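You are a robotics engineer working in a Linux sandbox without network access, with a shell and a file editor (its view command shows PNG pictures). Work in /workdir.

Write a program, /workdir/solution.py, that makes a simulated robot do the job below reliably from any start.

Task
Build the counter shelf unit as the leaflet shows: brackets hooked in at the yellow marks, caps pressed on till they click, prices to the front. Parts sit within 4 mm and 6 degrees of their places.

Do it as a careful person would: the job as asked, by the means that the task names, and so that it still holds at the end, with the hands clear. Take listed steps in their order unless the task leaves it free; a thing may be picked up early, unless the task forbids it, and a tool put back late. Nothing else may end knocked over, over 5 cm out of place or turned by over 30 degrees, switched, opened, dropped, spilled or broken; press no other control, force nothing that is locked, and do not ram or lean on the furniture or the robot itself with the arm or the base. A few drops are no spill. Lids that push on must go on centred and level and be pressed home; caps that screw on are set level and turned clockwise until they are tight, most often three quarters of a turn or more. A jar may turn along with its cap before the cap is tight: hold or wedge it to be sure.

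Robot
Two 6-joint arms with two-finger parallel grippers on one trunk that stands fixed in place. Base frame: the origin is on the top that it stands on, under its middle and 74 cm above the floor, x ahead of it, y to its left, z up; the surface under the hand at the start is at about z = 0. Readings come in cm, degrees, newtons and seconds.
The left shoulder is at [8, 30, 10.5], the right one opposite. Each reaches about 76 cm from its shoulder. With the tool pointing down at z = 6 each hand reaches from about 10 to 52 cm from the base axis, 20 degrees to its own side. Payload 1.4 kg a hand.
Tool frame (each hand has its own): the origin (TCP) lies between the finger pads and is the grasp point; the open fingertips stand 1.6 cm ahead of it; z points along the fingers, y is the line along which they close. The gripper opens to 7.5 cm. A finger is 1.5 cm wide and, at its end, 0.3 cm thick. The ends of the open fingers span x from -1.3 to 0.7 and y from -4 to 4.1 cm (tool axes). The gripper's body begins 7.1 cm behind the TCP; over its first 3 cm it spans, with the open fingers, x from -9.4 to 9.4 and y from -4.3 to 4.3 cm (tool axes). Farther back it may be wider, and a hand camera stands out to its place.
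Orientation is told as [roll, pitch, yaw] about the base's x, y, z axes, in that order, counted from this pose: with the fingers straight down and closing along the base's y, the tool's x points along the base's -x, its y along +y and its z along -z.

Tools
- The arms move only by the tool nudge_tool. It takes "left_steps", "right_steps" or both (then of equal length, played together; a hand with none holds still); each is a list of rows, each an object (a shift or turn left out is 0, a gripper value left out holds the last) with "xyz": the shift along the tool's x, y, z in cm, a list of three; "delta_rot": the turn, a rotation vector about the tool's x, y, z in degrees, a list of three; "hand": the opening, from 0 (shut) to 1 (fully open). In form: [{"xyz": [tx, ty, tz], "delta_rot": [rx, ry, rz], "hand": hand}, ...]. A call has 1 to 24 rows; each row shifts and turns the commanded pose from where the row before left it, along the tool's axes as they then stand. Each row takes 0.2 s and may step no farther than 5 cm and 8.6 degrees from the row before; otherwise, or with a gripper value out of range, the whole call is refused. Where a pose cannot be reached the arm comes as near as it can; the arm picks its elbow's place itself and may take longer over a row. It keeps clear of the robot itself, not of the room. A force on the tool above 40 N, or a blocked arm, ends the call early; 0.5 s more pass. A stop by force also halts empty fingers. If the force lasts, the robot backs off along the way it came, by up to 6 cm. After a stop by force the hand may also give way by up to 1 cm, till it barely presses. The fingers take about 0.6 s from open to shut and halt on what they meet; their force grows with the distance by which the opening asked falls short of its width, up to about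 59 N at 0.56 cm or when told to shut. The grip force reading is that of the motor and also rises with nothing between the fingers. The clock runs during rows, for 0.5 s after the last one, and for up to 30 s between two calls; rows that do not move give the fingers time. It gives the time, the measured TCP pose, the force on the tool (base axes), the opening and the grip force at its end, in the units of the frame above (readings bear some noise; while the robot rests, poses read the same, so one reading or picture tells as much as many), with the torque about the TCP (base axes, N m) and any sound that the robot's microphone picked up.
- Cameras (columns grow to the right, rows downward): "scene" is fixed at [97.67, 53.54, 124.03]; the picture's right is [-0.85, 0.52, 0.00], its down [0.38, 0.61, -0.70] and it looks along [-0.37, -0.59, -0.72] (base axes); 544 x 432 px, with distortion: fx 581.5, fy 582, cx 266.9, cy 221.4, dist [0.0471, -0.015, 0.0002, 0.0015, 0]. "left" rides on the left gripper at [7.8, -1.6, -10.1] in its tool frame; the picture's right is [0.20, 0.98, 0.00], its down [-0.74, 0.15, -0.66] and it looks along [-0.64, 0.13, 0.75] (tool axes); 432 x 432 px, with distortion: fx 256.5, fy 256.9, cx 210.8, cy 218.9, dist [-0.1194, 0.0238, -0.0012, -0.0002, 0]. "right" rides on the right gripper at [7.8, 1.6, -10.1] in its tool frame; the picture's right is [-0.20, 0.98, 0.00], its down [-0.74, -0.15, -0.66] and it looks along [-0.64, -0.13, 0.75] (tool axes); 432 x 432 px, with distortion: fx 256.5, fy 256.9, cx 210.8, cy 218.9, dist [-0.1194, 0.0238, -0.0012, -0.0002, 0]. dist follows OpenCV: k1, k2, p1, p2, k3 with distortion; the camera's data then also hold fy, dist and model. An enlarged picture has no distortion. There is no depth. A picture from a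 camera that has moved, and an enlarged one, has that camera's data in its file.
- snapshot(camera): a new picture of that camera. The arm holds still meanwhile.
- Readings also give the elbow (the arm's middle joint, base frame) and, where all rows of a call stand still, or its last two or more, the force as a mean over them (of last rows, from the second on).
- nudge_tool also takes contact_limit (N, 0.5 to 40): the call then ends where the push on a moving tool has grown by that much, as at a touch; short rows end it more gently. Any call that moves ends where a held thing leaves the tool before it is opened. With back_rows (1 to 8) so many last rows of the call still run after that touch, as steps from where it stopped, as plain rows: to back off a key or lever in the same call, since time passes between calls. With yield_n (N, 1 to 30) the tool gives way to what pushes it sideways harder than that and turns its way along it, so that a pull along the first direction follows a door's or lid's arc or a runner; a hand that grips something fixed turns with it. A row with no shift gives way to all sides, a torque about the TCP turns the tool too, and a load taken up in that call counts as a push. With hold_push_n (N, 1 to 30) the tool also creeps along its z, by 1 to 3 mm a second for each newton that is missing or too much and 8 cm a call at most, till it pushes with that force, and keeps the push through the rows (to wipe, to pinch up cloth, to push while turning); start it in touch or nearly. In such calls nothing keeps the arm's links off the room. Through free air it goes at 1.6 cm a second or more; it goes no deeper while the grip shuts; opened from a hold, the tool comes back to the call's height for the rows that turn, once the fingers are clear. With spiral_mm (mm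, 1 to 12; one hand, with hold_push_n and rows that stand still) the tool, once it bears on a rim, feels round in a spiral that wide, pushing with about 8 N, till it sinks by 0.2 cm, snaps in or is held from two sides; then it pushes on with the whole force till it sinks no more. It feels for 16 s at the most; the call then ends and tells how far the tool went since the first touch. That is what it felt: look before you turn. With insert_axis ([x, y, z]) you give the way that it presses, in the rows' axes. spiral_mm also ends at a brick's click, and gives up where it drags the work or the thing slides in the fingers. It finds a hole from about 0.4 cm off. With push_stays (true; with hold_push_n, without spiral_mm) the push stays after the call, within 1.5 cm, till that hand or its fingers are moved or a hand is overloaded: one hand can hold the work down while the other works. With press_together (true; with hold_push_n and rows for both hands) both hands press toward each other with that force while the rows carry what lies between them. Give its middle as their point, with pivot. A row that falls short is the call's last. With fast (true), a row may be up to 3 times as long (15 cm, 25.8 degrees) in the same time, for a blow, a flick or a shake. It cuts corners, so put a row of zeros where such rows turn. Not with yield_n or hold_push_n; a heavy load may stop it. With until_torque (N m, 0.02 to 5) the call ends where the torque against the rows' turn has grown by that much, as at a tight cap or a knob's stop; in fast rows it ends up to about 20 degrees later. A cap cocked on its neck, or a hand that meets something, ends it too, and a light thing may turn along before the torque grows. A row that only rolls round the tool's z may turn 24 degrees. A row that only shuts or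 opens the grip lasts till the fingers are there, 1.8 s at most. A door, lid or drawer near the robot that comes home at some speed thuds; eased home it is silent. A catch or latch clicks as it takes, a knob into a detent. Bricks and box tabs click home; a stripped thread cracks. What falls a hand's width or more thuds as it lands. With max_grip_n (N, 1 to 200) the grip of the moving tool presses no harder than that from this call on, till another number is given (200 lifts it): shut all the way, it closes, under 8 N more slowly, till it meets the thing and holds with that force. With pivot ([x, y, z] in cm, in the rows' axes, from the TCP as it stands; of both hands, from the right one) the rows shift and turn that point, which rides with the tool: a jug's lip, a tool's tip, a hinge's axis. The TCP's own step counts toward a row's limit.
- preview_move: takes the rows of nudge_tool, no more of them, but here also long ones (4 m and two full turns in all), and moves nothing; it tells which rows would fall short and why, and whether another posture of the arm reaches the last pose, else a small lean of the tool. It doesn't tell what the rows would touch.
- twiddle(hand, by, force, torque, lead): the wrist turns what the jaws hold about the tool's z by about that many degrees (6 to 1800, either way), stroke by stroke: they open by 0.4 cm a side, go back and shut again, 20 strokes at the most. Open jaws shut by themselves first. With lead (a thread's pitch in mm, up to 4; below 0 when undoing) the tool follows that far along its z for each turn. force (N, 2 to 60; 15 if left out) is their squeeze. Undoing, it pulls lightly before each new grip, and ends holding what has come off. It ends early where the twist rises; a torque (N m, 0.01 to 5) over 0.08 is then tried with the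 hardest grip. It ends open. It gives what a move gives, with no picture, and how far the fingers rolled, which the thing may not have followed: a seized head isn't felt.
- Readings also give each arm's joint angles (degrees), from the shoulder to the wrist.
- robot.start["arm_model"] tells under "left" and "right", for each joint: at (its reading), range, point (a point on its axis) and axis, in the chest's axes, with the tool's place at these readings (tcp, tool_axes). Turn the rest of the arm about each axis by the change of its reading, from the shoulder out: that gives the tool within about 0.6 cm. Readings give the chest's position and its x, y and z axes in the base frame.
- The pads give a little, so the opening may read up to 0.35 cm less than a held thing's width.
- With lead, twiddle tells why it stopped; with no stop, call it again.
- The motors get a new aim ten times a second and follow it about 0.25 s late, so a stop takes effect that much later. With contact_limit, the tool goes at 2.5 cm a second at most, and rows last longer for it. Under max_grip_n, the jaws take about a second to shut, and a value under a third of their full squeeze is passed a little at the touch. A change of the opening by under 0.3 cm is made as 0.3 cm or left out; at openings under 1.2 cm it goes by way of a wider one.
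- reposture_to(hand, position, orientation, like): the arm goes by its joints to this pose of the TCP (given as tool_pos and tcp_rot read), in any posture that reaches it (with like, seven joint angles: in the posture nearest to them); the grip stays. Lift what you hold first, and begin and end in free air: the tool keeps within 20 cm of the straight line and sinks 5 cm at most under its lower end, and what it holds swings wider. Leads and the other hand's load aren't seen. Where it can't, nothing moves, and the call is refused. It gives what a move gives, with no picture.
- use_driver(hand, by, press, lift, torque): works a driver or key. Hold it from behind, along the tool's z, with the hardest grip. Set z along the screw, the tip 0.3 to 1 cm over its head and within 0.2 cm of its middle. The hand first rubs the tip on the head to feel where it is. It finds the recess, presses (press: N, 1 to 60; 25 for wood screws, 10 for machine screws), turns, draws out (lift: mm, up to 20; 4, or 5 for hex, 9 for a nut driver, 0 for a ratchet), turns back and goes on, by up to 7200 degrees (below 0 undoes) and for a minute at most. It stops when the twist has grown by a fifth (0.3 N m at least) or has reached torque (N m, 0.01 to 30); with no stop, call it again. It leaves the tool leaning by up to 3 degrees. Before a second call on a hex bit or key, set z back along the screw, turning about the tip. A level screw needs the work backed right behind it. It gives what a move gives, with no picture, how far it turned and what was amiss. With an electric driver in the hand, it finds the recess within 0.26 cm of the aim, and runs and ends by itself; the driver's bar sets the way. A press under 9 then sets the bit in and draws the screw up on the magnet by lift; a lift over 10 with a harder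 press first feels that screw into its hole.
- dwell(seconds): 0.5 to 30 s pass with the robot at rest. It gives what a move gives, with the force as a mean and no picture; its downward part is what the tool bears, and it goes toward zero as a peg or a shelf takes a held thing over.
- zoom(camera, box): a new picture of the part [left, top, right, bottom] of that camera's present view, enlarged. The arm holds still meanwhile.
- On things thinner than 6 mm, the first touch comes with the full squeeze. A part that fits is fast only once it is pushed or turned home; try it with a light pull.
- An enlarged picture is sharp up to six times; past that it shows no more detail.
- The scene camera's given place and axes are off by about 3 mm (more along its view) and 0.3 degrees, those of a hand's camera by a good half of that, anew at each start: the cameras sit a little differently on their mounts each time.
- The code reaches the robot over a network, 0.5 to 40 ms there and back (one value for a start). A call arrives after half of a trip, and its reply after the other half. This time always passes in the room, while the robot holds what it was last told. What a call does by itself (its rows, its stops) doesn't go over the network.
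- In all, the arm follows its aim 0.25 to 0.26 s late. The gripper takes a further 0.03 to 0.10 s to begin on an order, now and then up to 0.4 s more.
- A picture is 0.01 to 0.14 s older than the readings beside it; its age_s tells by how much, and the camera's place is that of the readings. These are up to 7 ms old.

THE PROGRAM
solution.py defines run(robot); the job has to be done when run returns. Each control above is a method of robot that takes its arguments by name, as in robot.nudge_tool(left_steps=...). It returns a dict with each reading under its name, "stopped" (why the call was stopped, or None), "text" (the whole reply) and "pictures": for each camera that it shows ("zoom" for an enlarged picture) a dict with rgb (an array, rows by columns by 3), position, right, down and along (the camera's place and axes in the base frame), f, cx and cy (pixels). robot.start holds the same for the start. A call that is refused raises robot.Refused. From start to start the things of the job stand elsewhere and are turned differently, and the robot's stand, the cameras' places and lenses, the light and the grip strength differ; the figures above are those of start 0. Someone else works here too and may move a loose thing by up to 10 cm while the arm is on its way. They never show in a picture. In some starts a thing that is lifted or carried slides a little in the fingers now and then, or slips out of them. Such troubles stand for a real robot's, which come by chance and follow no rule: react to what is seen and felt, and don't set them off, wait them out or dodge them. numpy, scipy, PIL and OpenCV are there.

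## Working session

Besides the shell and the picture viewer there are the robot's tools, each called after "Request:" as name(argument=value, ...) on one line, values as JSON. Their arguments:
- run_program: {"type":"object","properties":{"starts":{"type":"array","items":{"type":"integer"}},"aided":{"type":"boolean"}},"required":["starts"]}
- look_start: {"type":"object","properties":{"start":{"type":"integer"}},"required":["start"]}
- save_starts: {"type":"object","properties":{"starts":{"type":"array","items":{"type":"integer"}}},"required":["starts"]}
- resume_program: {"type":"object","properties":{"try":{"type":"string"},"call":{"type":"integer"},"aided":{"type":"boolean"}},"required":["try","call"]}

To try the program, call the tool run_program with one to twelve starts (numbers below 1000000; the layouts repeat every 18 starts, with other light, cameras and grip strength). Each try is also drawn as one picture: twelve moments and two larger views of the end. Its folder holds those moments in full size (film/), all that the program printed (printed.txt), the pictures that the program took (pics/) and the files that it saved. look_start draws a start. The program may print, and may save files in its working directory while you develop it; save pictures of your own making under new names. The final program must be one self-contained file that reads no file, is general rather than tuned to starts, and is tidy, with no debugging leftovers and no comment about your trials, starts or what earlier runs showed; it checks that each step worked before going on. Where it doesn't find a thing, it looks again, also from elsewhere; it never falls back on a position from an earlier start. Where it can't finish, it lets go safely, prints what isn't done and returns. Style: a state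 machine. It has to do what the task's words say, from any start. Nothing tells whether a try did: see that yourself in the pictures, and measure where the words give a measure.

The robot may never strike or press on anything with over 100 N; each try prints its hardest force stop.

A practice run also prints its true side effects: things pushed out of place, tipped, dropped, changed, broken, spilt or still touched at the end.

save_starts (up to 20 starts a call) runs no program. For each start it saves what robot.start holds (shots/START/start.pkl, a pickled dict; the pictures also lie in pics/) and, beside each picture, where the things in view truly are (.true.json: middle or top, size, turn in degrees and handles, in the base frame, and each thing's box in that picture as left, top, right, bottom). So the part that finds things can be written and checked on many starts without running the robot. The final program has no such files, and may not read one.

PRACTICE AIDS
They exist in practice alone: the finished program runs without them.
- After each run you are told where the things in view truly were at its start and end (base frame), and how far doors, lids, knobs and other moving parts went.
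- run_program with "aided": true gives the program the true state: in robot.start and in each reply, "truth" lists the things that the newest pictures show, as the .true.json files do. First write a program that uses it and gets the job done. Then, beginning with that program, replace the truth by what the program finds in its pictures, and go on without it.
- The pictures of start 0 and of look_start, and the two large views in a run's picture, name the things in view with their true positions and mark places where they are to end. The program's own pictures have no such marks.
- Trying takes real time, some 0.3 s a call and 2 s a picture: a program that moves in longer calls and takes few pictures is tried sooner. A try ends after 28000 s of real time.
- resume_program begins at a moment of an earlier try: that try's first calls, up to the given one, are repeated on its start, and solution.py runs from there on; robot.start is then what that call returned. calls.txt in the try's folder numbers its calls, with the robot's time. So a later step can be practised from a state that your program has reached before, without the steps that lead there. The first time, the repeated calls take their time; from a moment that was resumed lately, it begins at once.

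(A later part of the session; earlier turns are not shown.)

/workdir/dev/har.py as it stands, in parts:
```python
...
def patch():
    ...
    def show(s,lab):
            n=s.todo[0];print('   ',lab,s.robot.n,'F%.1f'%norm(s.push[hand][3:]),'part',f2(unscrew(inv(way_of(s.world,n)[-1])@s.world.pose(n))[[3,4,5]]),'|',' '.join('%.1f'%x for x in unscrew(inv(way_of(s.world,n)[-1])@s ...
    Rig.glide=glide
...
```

```bash
cd /workdir && sed -i 's/norm(s.push\[hand\]\[3:\])/norm(s.push.get(s.world.parent[n],np.zeros(6))[3:])/' dev/har.py && cat src/00_head.py src/10_arm.py src/20_shape.py src/25_parts.py src/30_world.py
```

```text
"""Builds the counter shelf unit: uprights, back panels, caps, then brackets, shelf and price rail twice."""
import collections
import contextlib
import copy
import itertools

import cv2
import numpy as np
from scipy.ndimage import grey_erosion
from scipy.spatial import ConvexHull
from scipy.spatial.distance import cdist
from scipy.spatial.transform import Rotation

RNG = np.random.default_rng(1)


# ---------------------------------------------------------------- geometry (cm, degrees, 4 x 4 poses)

def at(x=0.0, y=0.0, z=0.0):
    T = np.eye(4)
    T[:3, 3] = x, y, z
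    return T


def turn(axis, degrees):
    """Turn about axis 0, 1 or 2; an array of angles gives an array of poses."""
    a = np.radians(degrees)
    i, j = (axis + 1) % 3, (axis + 2) % 3
    T = np.zeros(np.shape(a) + (4, 4))
    T[..., 3, 3] = T[..., axis, axis] = 1
    T[..., i, i] = T[..., j, j] = np.cos(a)
    T[..., j, i], T[..., i, j] = np.sin(a), -np.sin(a)
    return T


def screw(step):
    """The pose of a six-vector: rotation vector, then shift."""
    T = at(*step[3:])
    T[:3, :3] = cv2.Rodrigues(np.radians(np.array(step[:3], float)))[0]
    return T


def unscrew(T):
    return np.r_[Rotation.from_matrix(T[:3, :3]).as_rotvec(degrees=True), T[:3, 3]]


def inv(T):
    return np.linalg.inv(T)


def carry(T, points):
    """Points given in the pose T, seen from outside."""
    return np.asarray(points, float) @ T[:3, :3].T + T[:3, 3]


def norm(v):
    return np.sqrt(np.sum(np.square(v), axis=-1))


def unit(v):
    return v / np.maximum(norm(v), 1e-9)[..., None]


def yaw_of(T):
    return np.degrees(np.arctan2(T[1, 0], T[0, 0]))


def flat(T, z=0.0):
    return at(T[0, 3], T[1, 3], z) @ turn(2, yaw_of(T))


def between(A, B, share):
    return A @ screw(share * unscrew(inv(A) @ B))


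def random_turns(count):
    poses = np.tile(np.eye(4), (count, 1, 1))
    poses[:, :3, :3] = Rotation.from_quat(RNG.normal(size=(count, 4))).as_matrix()
    return poses


def axes_pose(position, x, y, z):
    u, _, v = np.linalg.svd(np.array([x, y, z], float).T)
    T = at(*position)
    T[:3, :3] = u @ v
    return T


DOWN = turn(1, 180)
UP = np.array([0, 0, 1.0])


# ---------------------------------------------------------------- the arms

SIDE = {'right': -1, 'left': 1}
OTHER = {'right': 'left', 'left': 'right'}
AXES = (2, 1, 1, 1, 0, 2)
LINKS = (at(), at(2), at(z=26.4), at(-6, 0, 24.5), at(z=7.4), at())
TCP = at(4.4, 0, 16.63)
LOW = np.array([-148, -88, 22, -88, -88, -118.0])
HIGH = np.array([148, 118, 175, 88, 88, 118.0])
MASSES = ((1, 1.3, (0, 0, 13)), (2, 0.95, (-5, 0, 12)), (3, 0.46, (-5, 0, 6)), (4, 0.37, (0, 0, 0)), (5, 0.7, (0, 0, 7)))
HAND_CAMERA = {hand: axes_pose((7.77, -1.61 * s, -10.1), (0.2029 * s, 0.9792, 0), (-0.7385, 0.153 * s, -0.6567),
                               (-0.643, 0.1332 * s, 0.7542)) for hand, s in SIDE.items()}


def mount(hand):
    return at(6, 30 * SIDE[hand], 10.5)


def link_poses(q, hand):
    """Poses of the six links and of the tool, for one posture or an array of them."""
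    poses, T = [], mount(hand)
    for i in range(6):
        T = T @ LINKS[i] @ turn(AXES[i], q[..., i])
        poses.append(T)
    return poses + [T @ TCP]


def tool_pose(q, hand):
    return link_poses(q, hand)[6]


def posture(T, hand):
    """Joint angles for tool poses. What is too far away gets an elbow angle beyond its limit."""
    wrist = (T @ inv(TCP))[..., :3, 3] - mount(hand)[:3, 3]
    swing = np.degrees(np.arctan2(wrist[..., 1], wrist[..., 0]))
    R = turn(2, -swing) @ T
    pitch = (np.arctan2(R[..., 0, 2], R[..., 2, 2]) + np.pi / 4) % (2 * np.pi) - np.pi / 4
    out = norm(wrist[..., :2]) - 2 - 7.4 * np.sin(pitch)
    up = wrist[..., 2] - 7.4 * np.cos(pitch)
    upper, fore = 26.4, np.hypot(6, 24.5)
    bend = np.arccos(np.clip((out ** 2 + up ** 2 - upper ** 2 - fore ** 2) / (2 * upper * fore), -1, 1))
    shoulder = np.arctan2(out, up) - np.arctan2(fore * np.sin(bend), upper + fore * np.cos(bend))
    elbow = bend + np.arctan2(6, 24.5)
    return np.degrees(np.stack([np.radians(swing), shoulder, elbow, pitch - shoulder - elbow,
                                np.arcsin(np.clip(-R[..., 1, 2], -1, 1)), np.arctan2(R[..., 1, 0], R[..., 1, 1])], -1))


def joint_margin(q):
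    """Degrees left to the nearest joint limit; a wrist close to the first joint's axis counts as one."""
    a, b, c = np.moveaxis(np.radians(np.cumsum(q[..., 1:4], -1)), -1, 0)
    out = 2 + 26.4 * np.sin(a) + 24.5 * np.sin(b) - 6 * np.cos(b) + 7.4 * np.sin(c)
    return np.minimum(np.minimum(q - LOW, HIGH - q).min(-1), 3 * (out - 2.5))


def joint_twists(poses):
    """How the tool moves for a degree of each joint: turn (radians) and shift about the origin, 6 x 6."""
    axes = np.array([poses[i][:3, AXES[i]] for i in range(6)])
    points = np.array([poses[i][:3, 3] for i in range(6)])
    return np.radians(np.c_[axes, np.cross(points, axes)].T)


def weight_torques(poses):
    """Torque of the arm's own weight about each joint, N m."""
    torques = np.zeros(6)
    for link, mass, centre in MASSES:
        x = carry(poses[link], centre)
        for i in range(link + 1):
            lever, axis = x - poses[i][:3, 3], poses[i][:3, AXES[i]]
            torques[i] += 0.0981 * mass * (lever[0] * axis[1] - lever[1] * axis[0])
    return torques


def beads(a, b, radius, count):
    return np.c_[np.linspace(a, b, count), np.full(count, radius)]


FINGER = np.r_[[(0.3, 0.15, 1.3, 0.35), (-0.25, 0.15, 1.3, 0.35), (0.3, 0.3, 0.5, 0.42), (-0.75, 0.3, 0.5, 0.42)],
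               beads((0.2, 0.45, -0.5), (-1.4, 0.45, -0.5), 0.55, 3), beads((0, 0.7, -1.8), (-2.2, 0.7, -1.8), 0.75, 3),
               beads((-0.2, 1.1, -3.6), (-3.7, 1.1, -3.6), 1.05, 3), beads((-0.4, 1.5, -5.6), (-8.4, 1.5, -6.3), 1.25, 5)]


def arm_balls(hand, opening):
    """Balls (centre, radius) that fill each link, and the gripper at this opening; the fingers' come last."""
    side = -SIDE[hand]
    gripper = [beads((-1, 0.3 * side, -11.7), (6.3, 1.3 * side, -11.2), 0.8, 7), [(8.4, 1.7 * side, -10.9, 1.55), (-8.6, 0, -9.6, 1.6)]]
    gripper += [beads((x, -3.4, -7.6), (x, 3.4, -7.6), 1.35, 4) for x in (-8.4, -5.7, -3, -0.4)]
    gripper += [(FINGER + (0, opening / 2, 0, 0)) * (1, s, 1, 1) for s in (-1, 1)]
    return {1: np.r_[[(0, 0, 0, 4.6)], beads((0, 0, 5), (0, 0, 21), 3.2, 7), beads((0, -1, 26.4), (0, 1, 26.4), 3.8, 2)],
            2: np.r_[beads((-3.5, 0, 0.5), (-6.5, 0, 1.5), 3.7, 2), beads((-6, 0, 5), (-6, 0, 20), 3.0, 7),
                     beads((-6, -1, 24.5), (-6, 1, 24.5), 3.4, 2)],
            3: np.r_[[(0, 0, 2.5, 3.3), (-3.5, 0, 3.5, 2.5)], beads((-4.5, 0, 7.4), (-7.2, 0, 7.4), 3.3, 2)],
            4: beads((0, 0, -0.5), (0, 0, 6), 3.1, 4),
            6: np.concatenate(gripper)}


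def hand_balls(hand, opening):
    """Balls that fill the wrist and the gripper, in the tool's axes."""
    return np.r_[beads((-4.4, 0, -10), (-4.4, 0, -17), 3.1, 4), arm_balls(hand, opening)[6]]


def place_balls(balls, poses):
    """Centres and radii of the balls of all links, for one posture or an array of them."""
    centres = [b[:, :3] @ np.swapaxes(poses[k][..., :3, :3], -1, -2) + poses[k][..., None, :3, 3] for k, b in balls.items()]
    return np.concatenate(centres, -2), np.concatenate([b[:, 3] for b in balls.values()])


# ---------------------------------------------------------------- shapes of things

def box(x, y, z):
    return np.array(list(itertools.product(x, y, z)), float)


def prism(outline, axis, span):
    """A convex outline drawn out along an axis."""
    return np.concatenate([np.insert(np.array(outline, float), axis, v, axis=1) for v in span])


def ring(radius, z, count=24):
    a = np.arange(count) * 2 * np.pi / count
    return np.c_[radius * np.cos(a), radius * np.sin(a), np.full(count, z)]


class Shape:
    """A union of convex solids, with points along its outer edges and round its painted marks."""
    STEP = 0.1

    def __init__(self, solids, marks=(), blocks=None):
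        self.corners = np.concatenate(solids)
        self.low, self.high = self.corners.min(0), self.corners.max(0)
        self.middle = (self.low + self.high) / 2
        self.bounds = box(*zip(self.low, self.high))
        self.blocks = [(s.min(0), s.max(0)) for s in blocks or solids]
        self.extent = box(*zip(np.min(self.blocks, (0, 1)), np.max(self.blocks, (0, 1))))
        self.planes = [np.unique(ConvexHull(s).equations.round(5), axis=0) for s in solids]
        edges = [edge for s, planes in zip(solids, self.planes) for edge in self.edges_of(s, planes)]
        edges += [(a, b, face, face) for outline, face in marks for a, b in zip(outline, np.roll(outline, 1, 0))]
        rows = []
        for number, (a, b, first, second) in enumerate(edges):
            count = max(int(norm(b - a) / self.STEP), 1)
            k = np.arange(count)
            rows.append(np.c_[a + np.outer((k + 0.5) / count, b - a), np.tile(np.r_[unit(b - a), first, second, number], (count, 1)),
                              k - count // 2, (np.minimum(k, count - 1 - k) + 0.5) * norm(b - a) / count])
        rows = np.concatenate(rows)
        points, first, second = rows[:, :3], rows[:, 6:9], rows[:, 9:12]
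        blunt = (first * second).sum(1)[:, None]
        buried = np.zeros(len(rows), bool)
        for face, other in ((first, second), (second, first)):
            buried |= self.contains(points + 0.03 * unit(other - blunt * face) - 0.002 * face)
        rows = rows[~buried | (blunt[:, 0] > 0.9999)]
        self.points, self.tangents, self.faces = rows[:, :3], rows[:, 3:6], rows[:, 6:12].reshape(-1, 2, 3)
        self.edge, self.rank, self.inset = rows[:, 12].astype(int), rows[:, 13].astype(int), rows[:, 14]
        blunt = (self.faces[:, 0] * self.faces[:, 1]).sum(1)
        self.rounded = (blunt > 0.85) & (blunt < 0.9999)
        self.outward = unit(self.faces.sum(1))

    @staticmethod
    def edges_of(corners, planes):
        on = np.abs(corners @ planes[:, :3].T + planes[:, 3]) < 1e-3
        for i, j in zip(*np.nonzero(np.triu(on.astype(int) @ on.T, 1) == 2)):
            yield (corners[i], corners[j], *planes[on[i] & on[j], :3])

    def contains(self, points):
        return np.any([(points @ p[:, :3].T + p[:, 3]).max(1) < 1e-4 for p in self.planes], axis=0)

    def distance(self, points):
        """How far points lie outside the shape's blocks."""
        outs = [np.maximum(low - points, points - high) for low, high in self.blocks]
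        return np.min([norm(out.clip(0)) + out.max(-1).clip(None, 0) for out in outs], axis=0)

    def hides(self, eye, points):
        """Which of the points this shape hides from the eye (all in the shape's own axes)."""
        rays = points - eye + 1e-9
        a, b = (self.low - eye) / rays, (self.high - eye) / rays
        near = np.flatnonzero(np.minimum(a, b).max(1).clip(0) < np.maximum(a, b).min(1).clip(None, 1))
        hidden = np.zeros(len(points), bool)
        for planes in self.planes:
            if not len(near):
                break
            slope = rays[near] @ planes[:, :3].T + 1e-12
            t = -(planes[:, :3] @ eye + planes[:, 3]) / slope
            hit = np.where(slope < 0, t, 0).max(1) < np.where(slope > 0, t, 1).min(1)
            hidden[near[hit]] = True
            near = near[~hit]
        return hidden

    def facing(self, eye):
        """Edge points on the eye's side; of rounded surfaces, only those on the outline."""
        front = np.einsum('nkc,nc->nk', self.faces, eye - self.points) > 0
        return np.where(self.rounded, front[:, 0] != front[:, 1], front.any(1))


def mirrored(outline):
    return [(s * a, b) for s in (-1, 1) for a, b in outline]


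def base_shape():
    y, z, socket = (-13.46, 13.46), (0, 5.06), (-7.68, -4.72)
    ridge = [box((-8.48, socket[0]), y, z), box((socket[1], -4), y, z), box(socket, y, (0, 4.8))]
    ridge += [box(socket, span, z) for span in ((y[0], -12.59), (-9.41, 9.41), (12.59, y[1]))]
    plate = box((-4, 8.48), y, (0, 2.53))
    return Shape([plate] + ridge, blocks=[plate, box((-8.5, -4), y, z)])


def upright_shape():
    y, z = (-1.4, 1.4), (0, 26)
    spigot = np.r_[ring(0.445, 26), ring(0.445, 26.75), ring(0.3, 26.9)]
    marks = [(np.array([(1.3, s * a, h + b) for a, b in ((0.47, 0), (1.12, 0), (1.12, 1.88), (0.47, 1.88))]), np.eye(3)[0])
             for s in (-1, 1) for h in (6.56, 9.56, 18.56, 21.56)]
    return Shape([box((-0.56, 1.3), y, z), box((-1.3, -0.96), y, z), box((-0.96, -0.56), (-0.7, 0.7), z), spigot], marks,
                 [box((-1.3, 1.3), y, z), spigot])


def bracket_shape():
    y = (-0.15, 0.15)
    solids = [prism([(0, 0), (9, 0), (9, -1.54), (1.9, -5.2), (0, -5.2)], 1, y),
              box((9, 11.06), y, (-1.54, 0)), box((10.58, 11.06), y, (0, 0.6))]
    for z in (0, -3):
        head = [(-0.39, 0), (-0.88, 0), (-1.03, -0.15), (-1.03, -1.17), (-0.85, -1.36), (-0.53, -1.36), (-0.39, -1.05)]
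        solids += [box((-0.39, 0), y, (z - 0.66, z)), prism(np.add(head, (0, z)), 1, y)]
    return Shape(solids, blocks=[box((-1, 4), y, (-5.2, 0)), box((4, 7), y, (-3.8, 0)), box((7, 11), y, (-2, 0)), solids[2]])


def shelf_shape():
    plate = box((-5.1, 5.1), (-12.4, 12.4), (0, 0.24))
    lip = prism([(4.85, 0.24), (5.1, 0.24), (5.1, 2.3), (5.0, 2.45), (4.95, 2.45), (4.85, 2.3)], 1, (-12.15, 12.15))
    return Shape([plate, lip] + [box((-5.1, 5.1), (s * 12.15, s * 12.4), (0.24, 2.44)) for s in (-1, 1)])


def tray_shape():
    solids = [box((-1.6, 11.56), (-13.24, 13.75), (0, 0.49)), box((9.57, 11.37), (-13.04, 2.95), (0.49, 4.2)),
              box((-0.8, 3.9), (-13.04, 2.95), (0.49, 1.1))]
    cheeks = [box((9.57, 11.37), 1.16 - 4.2 * k + s * np.array((0.24, 0.6)), (4.2, 5)) for k in range(4) for s in (-1, 1)]
    return Shape(solids + cheeks, blocks=solids)


# Each part has its front towards x. The rack holds uprights, panels and rails, the tray brackets.
SHAPES = {
    'base': base_shape(),
    'upright': upright_shape(),
    'panel': Shape([prism(mirrored([(9.9, 0), (10.2, 0.3), (10.2, 6.7), (9.9, 7)]), 0, (-0.15, 0.15))]),
    'cap': Shape([np.r_[ring(1.47, 0), ring(1.47, 1.43)]]),
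    'bracket': bracket_shape(),
    'shelf': shelf_shape(),
    'rail': Shape([box((-0.46, 0.46), (-11.79, 11.79), (-2.6, 0))]),
    'rack': Shape([box((-12.5, 12.5), (-10.53, 5.66), (0, 2)), box((-12.5, 12.5), (5.66, 10.68), (0, 4))]),
    'tray': tray_shape(),
    'leaflet': Shape([prism([(0, 0), (-16, 26), (-16.5, 25.7), (-0.7, 0)], 1, (-21.5, 21.5))],
                     blocks=[box((-20, -k), (-22, 22), (0, 1.65 * k + 1.65)) for k in range(16)]),
    'pole': Shape([box((-30, x), (-y, y), (0, z)) for x, y, z in ((5.5, 5.5, 5), (3.5, 4, 12), (1, 3, 18), (-1, 3, 90))]),
    'mount': Shape([box((-3.8, 3.8), (-10, 10), (0, 0.5))], blocks=[box((-3.8, 3.8), (-11, 11), (0, 6.5))]),
    'clutter': Shape([box((-15, 15), (0, 30), (0, 11))]),
    'wall': Shape([box((-25, -19), (-150, 150), (0, 100)), box((-19, 13), (-150, 150), (74, 100))]),
}
WEIGHTS = {'upright': 2.0, 'panel': 0.5, 'cap': 0.1, 'bracket': 0.4, 'shelf': 1.0, 'rail': 0.3}  # newtons
HOMES = {'upright 1': ('rack', at(2, 8.28, 0.4)), 'upright 2': ('rack', at(-8, 8.28, 0.4)),
         **{f'panel {k + 1}': ('rack', at(0, -2.24 - 3.3 * k, 0.4) @ turn(2, 90)) for k in range(3)},
         **{f'rail {k + 1}': ('rack', at(0, 1.08 + 3.2 * k, 2.98) @ turn(2, 90)) for k in range(2)},
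         **{f'bracket {k + 1}': ('tray', at(0, 1.16 - 4.2 * k, 5.8)) for k in range(4)}}


def kind_of(name):
    return name.split()[0]


def shape_of(name):
    return SHAPES[kind_of(name)]


# ---------------------------------------------------------------- what is known of the world

def spread(tilt, yaw, across, up):
    return np.array([tilt, tilt, yaw, across, across, up], float)


def body_twists(T):
    """How a body moves for a unit of each of its own six steps: turn (radians) and shift about the origin."""
    turns = np.radians(T[:3, :3].T)
    return np.block([[turns, np.cross(T[:3, 3], turns)], [np.zeros((3, 3)), T[:3, :3].T]]).T


def joint_error_terms(q, hand):
    """What the joints' true angles owe to their zeros, to bending under weight and to backlash, 6 x 14."""
    torques = weight_torques(link_poses(q, hand))
    return np.c_[np.eye(6), np.diag(torques)[:, 1:5], np.diag(np.tanh(torques / 0.05))[:, 1:5]]


JOINT_ERROR = np.r_[np.zeros(6), 0.05, 0.04, 0.38, 0.45, [0.2] * 4]
JOINT_ERROR_SPREAD = np.r_[0.8, 0.6, 0.6, 1.6, 1.8, 2.6, 0.03, 0.04, 0.15, 0.25, [0.1] * 4]
PLAY = np.array([0.17, 0.15, 0.15, 0.25, 0.25, 0.3])


class World:
    """One Kalman filter over the things' poses, the cameras' mounts and the arms' joint errors."""

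    def __init__(self):
        self.value, self.slot, self.parent = {}, {}, {}
        self.cov = np.zeros((0, 0))
        self.joints, self.opening = {}, {}

    def put(self, name, value, sigma, parent=None):
        """Take up a value, forgetting what was known of it."""
        if name not in self.slot:
            self.slot[name] = slice(len(self.cov), len(self.cov) + len(sigma))
            self.cov = np.pad(self.cov, (0, len(sigma)))
        slot = self.slot[name]
        self.value[name], self.parent[name] = np.array(value, float), parent
        self.cov[slot], self.cov[:, slot] = 0, 0
        self.loosen(name, sigma)

    def loosen(self, name, sigma, about=None):
        """Add doubt, in the thing's own axes or in those of another pose."""
        root = np.diag(sigma) if about is None else np.linalg.solve(body_twists(self.pose(name)), body_twists(about) * sigma)
        self.cov[self.slot[name], self.slot[name]] += root @ root.T

    def fade(self, name, keep, sigma):
        """Let a zero-mean unknown keep only that share of its value."""
        slot = self.slot[name]
        self.value[name] = self.value[name] * keep
        self.cov[slot] *= keep
        self.cov[:, slot] *= keep
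        self.loosen(name, sigma * np.sqrt(1 - keep ** 2))

    def swap(self, first, second):
        for table in (self.value, self.slot, self.parent):
            table[first], table[second] = table[second], table[first]

    def shift(self, step):
        for name, value in self.value.items():
            own = step[self.slot[name]]
            self.value[name] = value @ screw(own) if value.ndim == 2 else value + own

    def things(self):
        return [name for name in self.value if kind_of(name) in SHAPES]

    def riders(self, bearer):
        """All that a hand or a thing bears."""
        return [rider for name in self.things() if self.parent[name] == bearer for rider in [name] + self.riders(name)]

    def true_joints(self, hand, read):
        return read + joint_error_terms(read, hand) @ self.value[hand + ' error'] + self.value[hand + ' play']

    def frame(self, name):
        """The pose of a thing, tool or camera, and its twist for a unit of each unknown."""
        twists = np.zeros((6, len(self.cov)))
        if name is None:
            return np.eye(4), twists
        if name in SIDE:
            poses = link_poses(self.true_joints(name, self.joints[name]), name)
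            twists[:, self.slot[name + ' play']] = joint_twists(poses)
            twists[:, self.slot[name + ' error']] = joint_twists(poses) @ joint_error_terms(self.joints[name], name)
            return poses[6], twists
        T, twists = self.frame(self.parent[name])
        T = T @ self.value[name]
        twists[:, self.slot[name]] = body_twists(T)
        return T, twists

    def pose(self, name):
        if name in SIDE:
            return tool_pose(self.true_joints(name, self.joints[name]), name)
        return np.eye(4) if name is None else self.pose(self.parent[name]) @ self.value[name]

    def arm(self, hand):
        """Centres and radii of the balls that fill an arm."""
        return place_balls(arm_balls(hand, self.opening[hand]), link_poses(self.true_joints(hand, self.joints[hand]), hand))

    def hidden(self, eye, points):
        """Which points a thing or an arm hides from the eye."""
        hidden = np.zeros(len(points), bool)
        for name in self.things():
            back = inv(self.pose(name))
            hidden[~hidden] = shape_of(name).hides(carry(back, eye), carry(back, points[~hidden]))
        for hand in self.joints:
            centres, radii = self.arm(hand)
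            apart = norm(centres - eye) > 6
            centres, radii, rays = centres[apart] - eye, radii[apart], points[~hidden] - eye
            along = unit(rays) @ centres.T
            hit = (norm(centres) ** 2 - along ** 2 < radii ** 2) & (along > 0) & (along < norm(rays)[:, None])
            hidden[~hidden] = hit.any(1)
        return hidden
```

```bash
cd /workdir && cat src/40_vision.py src/45_search.py src/60_motion.py
```

```text
# ---------------------------------------------------------------- fitting shapes to pictures

class View:
    """A picture, with the lens that took it."""

    def __init__(self, camera, picture):
        self.camera, self.rgb = camera, picture['rgb']
        self.image = cv2.GaussianBlur(self.rgb.astype(np.float32), (0, 0), 0.7)
        self.size = np.array(self.rgb.shape[1::-1])
        self.focal = np.array([picture['f'], picture.get('fy', picture['f'])])
        self.centre = np.array([picture['cx'], picture['cy']])
        self.dist = np.zeros(5) if picture.get('dist') is None else np.array(picture['dist'])
        smooth = cv2.blur(self.image, (1, 7))
        self.grain = max(np.median(norm(smooth[:, 2:] - smooth[:, :-2])) / 2, 0.15)

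    def pixels(self, points):
        """Pixels of points in the camera's axes; far outside the picture for what lies out of sight."""
        flat = points[..., :2] / np.maximum(points[..., 2:], 1e-3)
        x, y = np.moveaxis(flat.clip(-3, 3), -1, 0)
        k1, k2, p1, p2, k3 = self.dist
        r = x * x + y * y
        scale = np.where(r < 1.6 * norm(self.size / 2 / self.focal) ** 2, 1 + r * (k1 + r * (k2 + r * k3)), 1)
        return np.stack([x * scale + 2 * p1 * x * y + p2 * (r + 2 * x * x),
                         y * scale + 2 * p2 * x * y + p1 * (r + 2 * y * y)], -1) * self.focal + self.centre

    def shows(self, pixels, rim=4):
        return ((pixels > rim) & (pixels < self.size - 1 - rim)).all(-1)

    def colours(self, pixels):
        pixels = pixels.astype(np.float32)
        return cv2.remap(self.image, pixels[..., 0], pixels[..., 1], cv2.INTER_LINEAR, borderMode=cv2.BORDER_REPLICATE)

    def steps_across(self, pixels, normals, reach):
        """The clearest steps of colour along each normal: their offsets in pixels and their weights."""
        offsets = np.arange(-reach - 2, reach + 3)
        line = pixels[:, None] + offsets[:, None] * normals[:, None]
        along = (normals[:, ::-1] * (1, -1))[:, None]
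        profile = np.mean([self.colours(line + t * along) for t in (-3, -1.5, 0, 1.5, 3)], axis=0)
        slope = norm(profile[:, 2:] - profile[:, :-2]) / 2
        before, here, after = slope[:, :-2], slope[:, 1:-1], slope[:, 2:]
        strength = np.maximum(here - 2.5 * self.grain, 0) * ((here > before) & (here >= after))
        weights = strength / (strength + 2 * self.grain + 0.01 * profile[:, 2:-2].mean(2))
        places = offsets[2:-2] + (0.5 * (after - before) / np.maximum(2 * here - before - after, 1e-6)).clip(-1, 1)
        best = np.argsort(-weights, axis=1)[:, :min(2 + reach // 5, 8)]
        return np.take_along_axis(places, best, 1), np.take_along_axis(weights, best, 1)


class Outline:
    """The visible edge points of some things in a view, and how far each moves across its edge per unknown."""

    def __init__(self, world, view, names, spacing=6):
        camera, camera_twists = world.frame(view.camera)
        eye, back, rows, self.twists = camera[:3, 3], inv(camera), [], []
        for number, name in enumerate(names):
            shape, (T, twists) = shape_of(name), world.frame(name)
            k = np.flatnonzero(shape.facing(carry(inv(T), eye)))
            pixels = view.pixels(carry(back @ T, shape.points[k]))
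            run = view.pixels(carry(back @ T, shape.points[k] + Shape.STEP * shape.tangents[k])) - pixels
            stride = 2 ** np.round(np.log2(spacing / (norm(run) + 1e-3))).clip(0, 8)
            long_enough = (shape.inset[k] * norm(run) / Shape.STEP > 2) | name.startswith('cap')
            keep = view.shows(pixels) & (shape.rank[k] % stride == 0) & long_enough
            k = k[keep]
            rows.append(np.c_[carry(T, shape.points[k]), carry(T, shape.points[k] + 0.02 * shape.outward[k]), pixels[keep],
                              unit(run[keep])[:, ::-1] * (1, -1), np.full(len(k), number), shape.edge[k]])
            self.twists.append(twists - camera_twists)
        rows = np.concatenate(rows)
        rows = rows[~world.hidden(eye, rows[:, 3:6])]
        self.points, self.pixels, self.normals = rows[:, :3], rows[:, 6:8], rows[:, 8:10]
        self.owner, self.edge = rows[:, 10].astype(int), rows[:, 11].astype(int)
        self.pull = np.stack([((view.pixels(carry(back, self.points + 0.01 * e)) - self.pixels) * self.normals).sum(1) / 0.01
                              for e in np.eye(3)], 1)
        moments = np.c_[np.cross(self.points, self.pull), self.pull]
        self.slopes = np.concatenate([moments[self.owner == n] @ twists for n, twists in enumerate(self.twists)])
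        _, which, counts = np.unique(self.owner * 10000 + self.edge, return_inverse=True, return_counts=True)
        self.blur = np.hypot(1.0, 0.025 * norm(self.pull))
        self.variance = 0.3 ** 2 + (0.2 ** 2 + (0.015 * norm(self.pull)) ** 2) * np.maximum(counts[which] / 2, 1)
        self.say = np.zeros(len(rows))  # the few points on a long thing's ends count nearly as much as those on its sides
        for number in set(self.owner):
            normals = self.normals[self.owner == number]
            self.say[self.owner == number] = (normals @ inv(normals.T @ normals + (12 + 0.05 * len(normals)) * np.eye(2)) * normals).sum(1)


def fit(world, views, names, others=()):
    """Fit the edges of some things, and of others round them, to the views. Give both groups' shares of edges met."""
    before = dict(world.value)
    values, vectors = np.linalg.eigh(world.cov)
    root = vectors * np.sqrt(values.clip(0))
    state = np.zeros(len(root))
    for stage in range(3):
        outlines = [(view, Outline(world, view, [*names, *others], 6 if stage else 10)) for view in views]
        outlines = [(view, o) for view, o in outlines if len(o.points)]
        if sum(len(o.points) for _, o in outlines) < 8:
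            return np.zeros(2)
        slopes, blur, variance, say, owner = (np.concatenate([getattr(o, key) for _, o in outlines])
                                              for key in ('slopes', 'blur', 'variance', 'say', 'owner'))
        say = say[:, None] * np.c_[owner < len(names), owner >= len(names)]
        say /= say.sum(0) + 0.02
        slopes = slopes @ root
        values, basis = np.linalg.eigh(slopes.T @ (slopes / variance[:, None]))
        basis = basis[:, values >= min(0.01, values.max())]
        slopes = slopes @ basis
        doubt = np.percentile(norm(slopes), 80)
        reach = int(np.clip(3 * doubt + 3, 5, (90, 10, 5)[stage]))
        places, weights = map(np.concatenate, zip(*[view.steps_across(o.pixels, o.normals, reach) for view, o in outlines]))
        origin = basis.T @ state
        count = (32, 4, 1)[stage]
        steps = RNG.normal(size=(count, len(origin))) * (np.arange(count) > 3)[:, None]
        widths = reach / 3 * 0.5 ** (np.arange(count) % 4)
        for shrink in (1, 1, 0.7, 0.5, 0.35, 0.25, 0.15, 0.1, 0, 0, 0):
            width = np.maximum(widths[:, None] * shrink, blur)
            misses = places - (steps @ slopes.T)[..., None]
            nearness = weights * np.exp(-0.5 * (misses / width[..., None]) ** 2)
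            match = nearness.max(2)
            aims = places[np.arange(len(places)), nearness.argmax(2)]
            trust = match / (match + 0.25) / (variance * width / blur)
            info = (slopes.T * trust[:, None]) @ slopes + np.eye(len(origin))
            steps = np.linalg.solve(info, ((trust * aims) @ slopes - origin)[..., None])[..., 0]
        best = np.argmax(match @ say.sum(1) * min(len(places), 200) - 0.5 * ((steps + origin) ** 2).sum(1))
        state = state + basis @ steps[best]
        world.value = dict(before)
        world.shift(root @ state)
    gain = root @ basis
    world.cov = world.cov - gain @ (np.eye(len(origin)) - np.linalg.inv(info[best])) @ gain.T
    return (match[best] > 0.15) @ say


def recognise(world, views, names, others=(), doubt=lambda: None, guesses=((),), need=0.7):
    """Fit under one guess after the other, till the edges are met. A later guess must do clearly better to be taken."""
    before, best, record = (world.value, world.cov), None, 0.0
    for guess in guesses:
        world.value, world.cov = dict(before[0]), before[1].copy()
        doubt(*guess)
        own, rest = fit(world, views, names, others)
        if own >= need and own + rest > record + 0.05:
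            best, record = (world.value, world.cov), own + rest
            if own > 0.88 and not 0 < rest < 0.8:
                break
    world.value, world.cov = best or before
    return best is not None


# ---------------------------------------------------------------- searching a picture for a thing

def unexplained(world, view, width):
    """A mask of the view, without the arms and without the edges of known things."""
    mask = np.ones(view.rgb.shape[:2], np.float32)
    spots = [(pixel, width) for pixel in Outline(world, view, world.things(), 3).pixels]
    for hand in SIDE:
        centres, radii = world.arm(hand)
        centres = carry(inv(world.pose(view.camera)), centres)
        spots += [(view.pixels(c), view.focal[0] * r / c[2]) for c, r in zip(centres, radii) if c[2] > r + 4]
    for pixel, radius in spots:
        cv2.circle(mask, tuple(pixel.round().astype(int).tolist()), int(radius + 0.5), 0, -1)
    return mask


def edge_field(view, mask, pixels):
    """For a grid on a level plane, the edge through each cell: a complex number with twice the angle of its normal."""
    image = view.colours(pixels)
    slope = cv2.Sobel(image, cv2.CV_32F, 0, 1, scale=1 / 8) + 1j * cv2.Sobel(image, cv2.CV_32F, 1, 0, scale=1 / 8)
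    square = (slope ** 2).sum(2)
    a, b, power = (cv2.GaussianBlur(v, (0, 0), 1.0) for v in (square.real, square.imag, (np.abs(slope) ** 2).sum(2)))
    free = cv2.remap(mask, *np.moveaxis(pixels.astype(np.float32), 2, 0), cv2.INTER_LINEAR)
    return (free * (a + 1j * b) / (cv2.dilate(power, None) + (3 * view.grain + 0.03 * image.mean(2)) ** 2)).astype(np.complex64)


def level_edges(shapes, eye, spacing):
    """Points along the level edges that the eye sees of some shapes, and the edges' directions as complex numbers."""
    rows = []
    for shape, T in shapes:
        tangents = shape.tangents @ T[:3, :3].T
        keep = shape.facing(carry(inv(T), eye)) & (np.abs(tangents[:, 2]) < 0.9) & (shape.rank % int(spacing / Shape.STEP) == 0)
        rows.append(np.c_[carry(T, shape.points[keep]), carry(T, (shape.points + 0.02 * shape.outward)[keep]), tangents[keep]])
    rows = np.concatenate(rows)
    for shape, T in shapes:
        rows = rows[~shape.hides(carry(inv(T), eye), carry(inv(T), rows[:, 3:6]))]
    points, tangents = rows[:, :3], rows[:, 6:]
    run = unit(tangents - (points - eye) * tangents[:, 2:] / (points - eye)[:, 2:])
    return points, run[:, 0] + 1j * run[:, 1]


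def likely_poses(world, view, members, rests, middle, span, count=5):
    """Scores and poses for a thing, with the members that ride on it, in one of its resting poses within the span of a point."""
    name, camera = next(iter(members)), world.pose(view.camera)
    size = norm(shape_of(name).high - shape_of(name).low)
    cell = np.clip(size / 100, 0.12, 0.4)
    rim, cells = int((size + 8) / cell), int(span / cell)
    line = cell * np.arange(-cells - rim, cells + rim + 1)
    grid = box(middle[0] + line, middle[1] + line, (0,)).reshape(len(line), len(line), 3)
    mask = unexplained(world, view, 0.3 * view.focal[0] / norm(camera[:3, 3] - middle) + 1)
    places = grid[rim:rim + 2 * cells + 1:2, rim:rim + 2 * cells + 1:2]
    in_reach = (np.min([norm(places - mount(hand)[:3, 3]) for hand in SIDE], 0) < 78) & (places[..., 0] > -5)
    fields, found = {}, []
    widest = 30 if name == 'leaflet' else 180  # the leaflet faces away from the wall
    for rest, yaw in itertools.product(rests, np.arange(-widest, widest, np.clip(90 / size, 2, 30))):
        T = turn(2, yaw) @ rest
        shapes = [(shape_of(part), T @ home) for part, home in members.items()]
        points, runs = level_edges(shapes, camera[:3, 3] - (*middle[:2], 0), 4 * cell)
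        ways = (np.real((runs * np.exp(-1j * np.radians(yaw))) ** 2) > -0.9).astype(int)
        scores, counts = np.zeros((2, cells + 1, cells + 1), np.complex64), np.bincount(ways, minlength=2) + 2
        for (i, j, k), run, way in zip(np.round(points / cell).astype(int) + (rim, rim, 0), runs, ways):
            if k not in fields:
                fields[k] = edge_field(view, mask, view.pixels(carry(inv(camera), grid + k * cell * UP)))
            scores[way] -= fields[k][i:i + 2 * cells + 1:2, j:j + 2 * cells + 1:2] * np.complex64(run ** -2)
        score = np.float32(scores.real.sum(0) / counts.sum() + (scores.real / counts[:, None, None]).min(0)) * in_reach
        peaks = np.argwhere((score == cv2.dilate(score, np.ones((9, 9)))) & (score > 0.7 * score.max()))
        found += [(score[tuple(peak)], at(*places[tuple(peak)]) @ T) for peak in peaks]
    poses, marks = [], shape_of(name).middle if name.startswith('cap') else shape_of(name).bounds
    for score, T in sorted(found, key=lambda item: -item[0]):
        if len(poses) < count and all(np.max(norm(carry(T, marks) - carry(other, marks))) > 2.5 for _, other in poses):
            poses.append((score, T))
    return poses


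def standing_out(world, view, name):
    """How cleanly a thing's silhouette parts its own colour from that of the ground, up to 1."""
    camera = inv(world.pose(name)) @ world.pose(view.camera)
    colours = view.image[::3, ::3]
    pixels = 3 * box(*map(range, colours.shape[:2]), (0,))[:, 1::-1]
    far = carry(camera, 500 * np.c_[(pixels - view.centre) / view.focal, np.ones(len(pixels))])
    mask = shape_of(name).hides(camera[:3, 3], far).reshape(colours.shape[:2]).astype(np.uint8)
    brush = np.ones([int(0.4 * view.focal[0] / norm(camera[:3, 3])) * 2 + 3] * 2, np.uint8)
    inner, outer = colours[mask > cv2.erode(mask, brush)], colours[mask < cv2.dilate(mask, brush)]
    if not len(inner) or not len(outer):
        return 0.0
    own, ground = np.median(colours[mask > 0], 0), np.median(outer, 0)
    return np.mean(norm(inner - own) < norm(inner - ground)) - np.mean(norm(outer - own) < norm(outer - ground))


# ---------------------------------------------------------------- moving and looking

FRICTION = np.array([0.2, 0.1, 0.1, 0.2, 0.3, 0.28])  # degrees that a joint trails its order
LOAD_FRICTION = np.array([0, 0.07, 0.075, 0.27, 0.1, 0])  # and more for each N m that it bears
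COMPLIANCE = np.degrees(0.01 / np.array([80, 80, 80, 12, 12, 12]))  # degrees per N cm
MOST_STRAIN = 17  # a joint that is held back by much more than this counts as blocked
SHAKE = np.array([1, 1, -1, 1, -1, 1])


class Trouble(Exception):
    """A step did not go as it should."""


def read_joints(reply, hand):
    """The joint readings, sharpened by the finer reading of the tool's place."""
    j, s = reply[hand + '_joint angles'], -SIDE[hand]
    q = np.array([s * j[0], j[1], j[3], j[4], s * (j[5] - 90), s * j[6]])
    places = tool_pose(q + np.r_[np.zeros((1, 6)), np.eye(6)], hand)[:, :3, 3]
    slopes = places[1:] - places[0]
    return q + slopes @ np.linalg.solve(slopes.T @ slopes + 0.1 * np.eye(3), reply[hand + '_tool_pos'] - places[0])


def row_lengths(postures, hand):
    """The steps between postures, as shares of what one row may do."""
    steps = np.diff(tool_pose(postures, hand), axis=0)
    turns = np.degrees(norm(steps[:, :3, :3].reshape(-1, 9)) / np.sqrt(2))
    return np.maximum.reduce([norm(steps[:, :3, 3]) / 4, turns / 8.4, np.abs(np.diff(postures, axis=0)).max(1) / 10])


def strained(hand, poses, force):
    """The postures to order, so that the tool in each of these poses pushes with that force."""
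    q = posture(poses, hand)
    work = tool_pose(q[:, None] + np.r_[np.zeros((1, 6)), np.eye(6)], hand)[..., :3, 3] @ force
    return q + COMPLIANCE * np.degrees(work[:, 1:] - work[:, :1])


def force_at(point, force):
    return np.r_[np.cross(point, force), force]


class Rig:
    """The robot's controls, in terms of joint angles, and the world's record of where the arms are."""

    def __init__(self, robot):
        self.robot, self.world, self.order, self.clicked = robot, World(), {}, False
        self.sag, self.push = dict.fromkeys(SIDE, np.zeros(6)), dict.fromkeys(SIDE, np.zeros(6))
        scene = robot.start['pictures']['scene']
        self.world.put('scene camera', axes_pose(*(scene[k] for k in ('position', 'right', 'down', 'along'))),
                       spread(0.3, 0.3, 0.3, 0.6))
        self.lens = {camera: View(camera + ' camera', picture) for camera, picture in robot.start['pictures'].items()}
        for hand in SIDE:
            self.world.put(hand + ' error', JOINT_ERROR, JOINT_ERROR_SPREAD)
            self.world.put(hand + ' play', np.zeros(6), PLAY)
            self.world.put(hand + ' camera', HAND_CAMERA[hand], spread(0.2, 0.2, 0.15, 0.25), hand)
            self.world.joints[hand] = self.order[hand] = read_joints(robot.start, hand)
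        self.take(robot.start)

    def take(self, reply):
        self.reply = reply
        for hand in SIDE:
            q = read_joints(reply, hand)
            self.world.fade(hand + ' play', np.exp(-np.abs(q - self.world.joints[hand]).max() / 25), PLAY)
            self.world.joints[hand], self.world.opening[hand] = q, reply[hand + '_opening']
        return reply

    def call(self, control, **arguments):
        try:
            reply = getattr(self.robot, control)(**arguments)
        except self.robot.Refused as refusal:
            raise Trouble(f'{control} was refused: {refusal}') from refusal
        self.clicked |= any(line.startswith('heard') and ('snap' in line or 'click' in line) for line in reply['text'].splitlines())
        return reply

    def true_joints(self, hand):
        return self.world.true_joints(hand, self.world.joints[hand])

    def anchor(self, hand, q):
        """Order a posture close by outright, so that the rows after it count from a known pose."""
        T, s = tool_pose(q, hand), -SIDE[hand]
        angles = Rotation.from_matrix((T @ DOWN)[:3, :3]).as_euler('xyz', degrees=True)
        like = np.array([s * q[0], q[1], 0, q[2], q[3], s * q[4] + 90, s * q[5]])
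        self.take(self.call('reposture_to', hand=hand, position=T[:3, 3].tolist(), orientation=angles.tolist(), like=like.tolist()))
        self.order[hand] = q

    def send(self, hand, rows):
        reply = self.take(self.call('nudge_tool', **{hand + '_steps': rows}))
        if reply['stopped'] or 'out of reach' in reply['text']:
            self.order[hand], self.push[hand] = self.world.joints[hand], np.zeros(6)
            if not reply['stopped']:
                self.anchor(hand, self.world.joints[hand] + self.sag[hand])
            raise Trouble(f'the {hand} arm stopped: {reply["stopped"] or "out of reach"}')

    def play(self, hand, postures):
        """Order the postures, one row for each unless the step is too long for a row."""
        postures = np.vstack([self.order[hand], np.clip(postures, LOW + 0.3, HIGH - 0.3)])
        counts = row_lengths(postures, hand).astype(int) + 1
        postures = np.concatenate([np.linspace(a, b, n + 1)[1:] for a, b, n in zip(postures, postures[1:], counts)])
        for batch in np.array_split(postures, -(-len(postures) // 24)):
            poses = tool_pose(np.vstack([self.order[hand], batch]), hand)
            steps = [unscrew(inv(a) @ b).tolist() for a, b in zip(poses, poses[1:])]
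            self.order[hand] = batch[-1]
            self.send(hand, [{'delta_rot': step[:3], 'xyz': step[3:]} for step in steps])

    def follow(self, hand, rows, pushes, shake):
        """Take the arm through true postures, one a row, each with its push (torque about the origin, force).

        Each joint is ordered ahead by its sag, its friction and its load; shaking keeps it from sticking.
        """
        world, last, orders = self.world, self.world.joints[hand], []
        for q, push in zip(rows, pushes):
            poses = link_poses(q, hand)
            aim = 2 * q - world.true_joints(hand, q)
            aim += q - world.true_joints(hand, aim)
            friction = FRICTION + LOAD_FRICTION * np.abs(weight_torques(poses))
            for name in world.riders(hand):
                push = push + force_at(carry(poses[6] @ world.value[name], shape_of(name).middle), WEIGHTS[kind_of(name)] * UP)
            strain = COMPLIANCE * np.degrees(push @ joint_twists(poses))
            rest = aim + self.sag[hand] + strain / max(np.abs(strain).max() / MOST_STRAIN, 1)
            orders.append(rest + friction * (np.tanh((aim - last) / 0.04) + shake * SHAKE * (-1) ** len(orders)))
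            last = aim
        self.push[hand] = pushes[-1]
        self.play(hand, orders + [orders[-1], rest])
        return last - world.joints[hand]

    def drive(self, hand, path, pace=0.9, space=None, push=np.zeros(6), shake=0.0):
        """Take the arm along a path of true postures, slowly where the space is tight, building up a push on the way."""
        path = [self.true_joints(hand), *path]
        fine = np.concatenate([np.linspace(a, b, int(np.abs(b - a).max()) + 2) for a, b in zip(path, path[1:])])
        if space:
            pace = pace * (space.clearance(fine[1:], 4) / 4).clip(0.2)
        count = np.r_[0, np.cumsum(row_lengths(fine, hand) / pace + 1e-9)]
        times = np.linspace(0, count[-1], int(count[-1]) + 2)[1:]
        rows = np.stack([np.interp(times, count, column) for column in fine.T], 1)
        lacking = np.maximum(1 - np.arange(1, len(rows) + 1) / min(len(rows), 4), 0)
        return self.follow(hand, rows, push - np.outer(lacking, push - self.push[hand]), shake)

    def glide(self, hand, T, pace=0.25, pivot=np.eye(4), **options):
        """Move the tool to T so that the pivot, a pose in the tool's axes, goes straight."""
        start = self.world.pose(hand) @ pivot
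        path = posture(np.array([between(start, T @ pivot, share) for share in np.linspace(0, 1, 11)[1:]]) @ inv(pivot), hand)
        if joint_margin(path).min() < -4:
            raise Trouble(f'the {hand} arm cannot reach')
        return self.drive(hand, path, pace, **options)

    def settle(self, hand, T, points=((0, 0, 0),), within=0.1):
        """In free air, bring the tool to T, till these points of it are that close to their places."""
        for gain in (0.7, 0.5, 0.4, 0.4, 0.3, 0.3):
            if norm(carry(T, points) - carry(self.world.pose(hand), points)).max() < within:
                break
            self.sag[hand] = self.sag[hand] + gain * self.glide(hand, T).clip(-1, 1)

    def travel(self, hand, q):
        """Go to the posture q round whatever is in the way."""
        space = Space(self.world, hand)
        path = space.route(self.true_joints(hand), q) or space.route(self.true_joints(hand), q, 1.0)
        if not path:
            raise Trouble(f'the {hand} arm has no clear way')
        self.sag[hand] = (self.sag[hand] + 0.7 * self.drive(hand, path[1:], space=space)).clip(-4, 4)

    def grip(self, hand, opening):
        if abs(opening - self.world.opening[hand]) > 0.25:
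            self.send(hand, [{'hand': float(min(opening / 7.5, 1))}] * 3)

    def snapshot(self, camera):
        return View(camera + ' camera', self.call('snapshot', camera=camera)['pictures'][camera])

    def zoom(self, camera, points, rim=10):
        """An enlarged view of the points."""
        lens = self.lens[camera]
        pixels = lens.pixels(carry(inv(self.world.pose(camera + ' camera')), points)).clip(0, lens.size)
        low, high = pixels.min(0) - rim, pixels.max(0) + rim
        half = lens.size / 2 * np.clip(((high - low) / lens.size).max(), 1 / 6, 0.99)
        middle = np.clip((low + high) / 2, half, lens.size - 1 - half)
        corners = [int(v) for v in np.r_[middle - half, middle + half]]
        return View(camera + ' camera', self.call('zoom', camera=camera, box=corners)['pictures']['zoom'])
```

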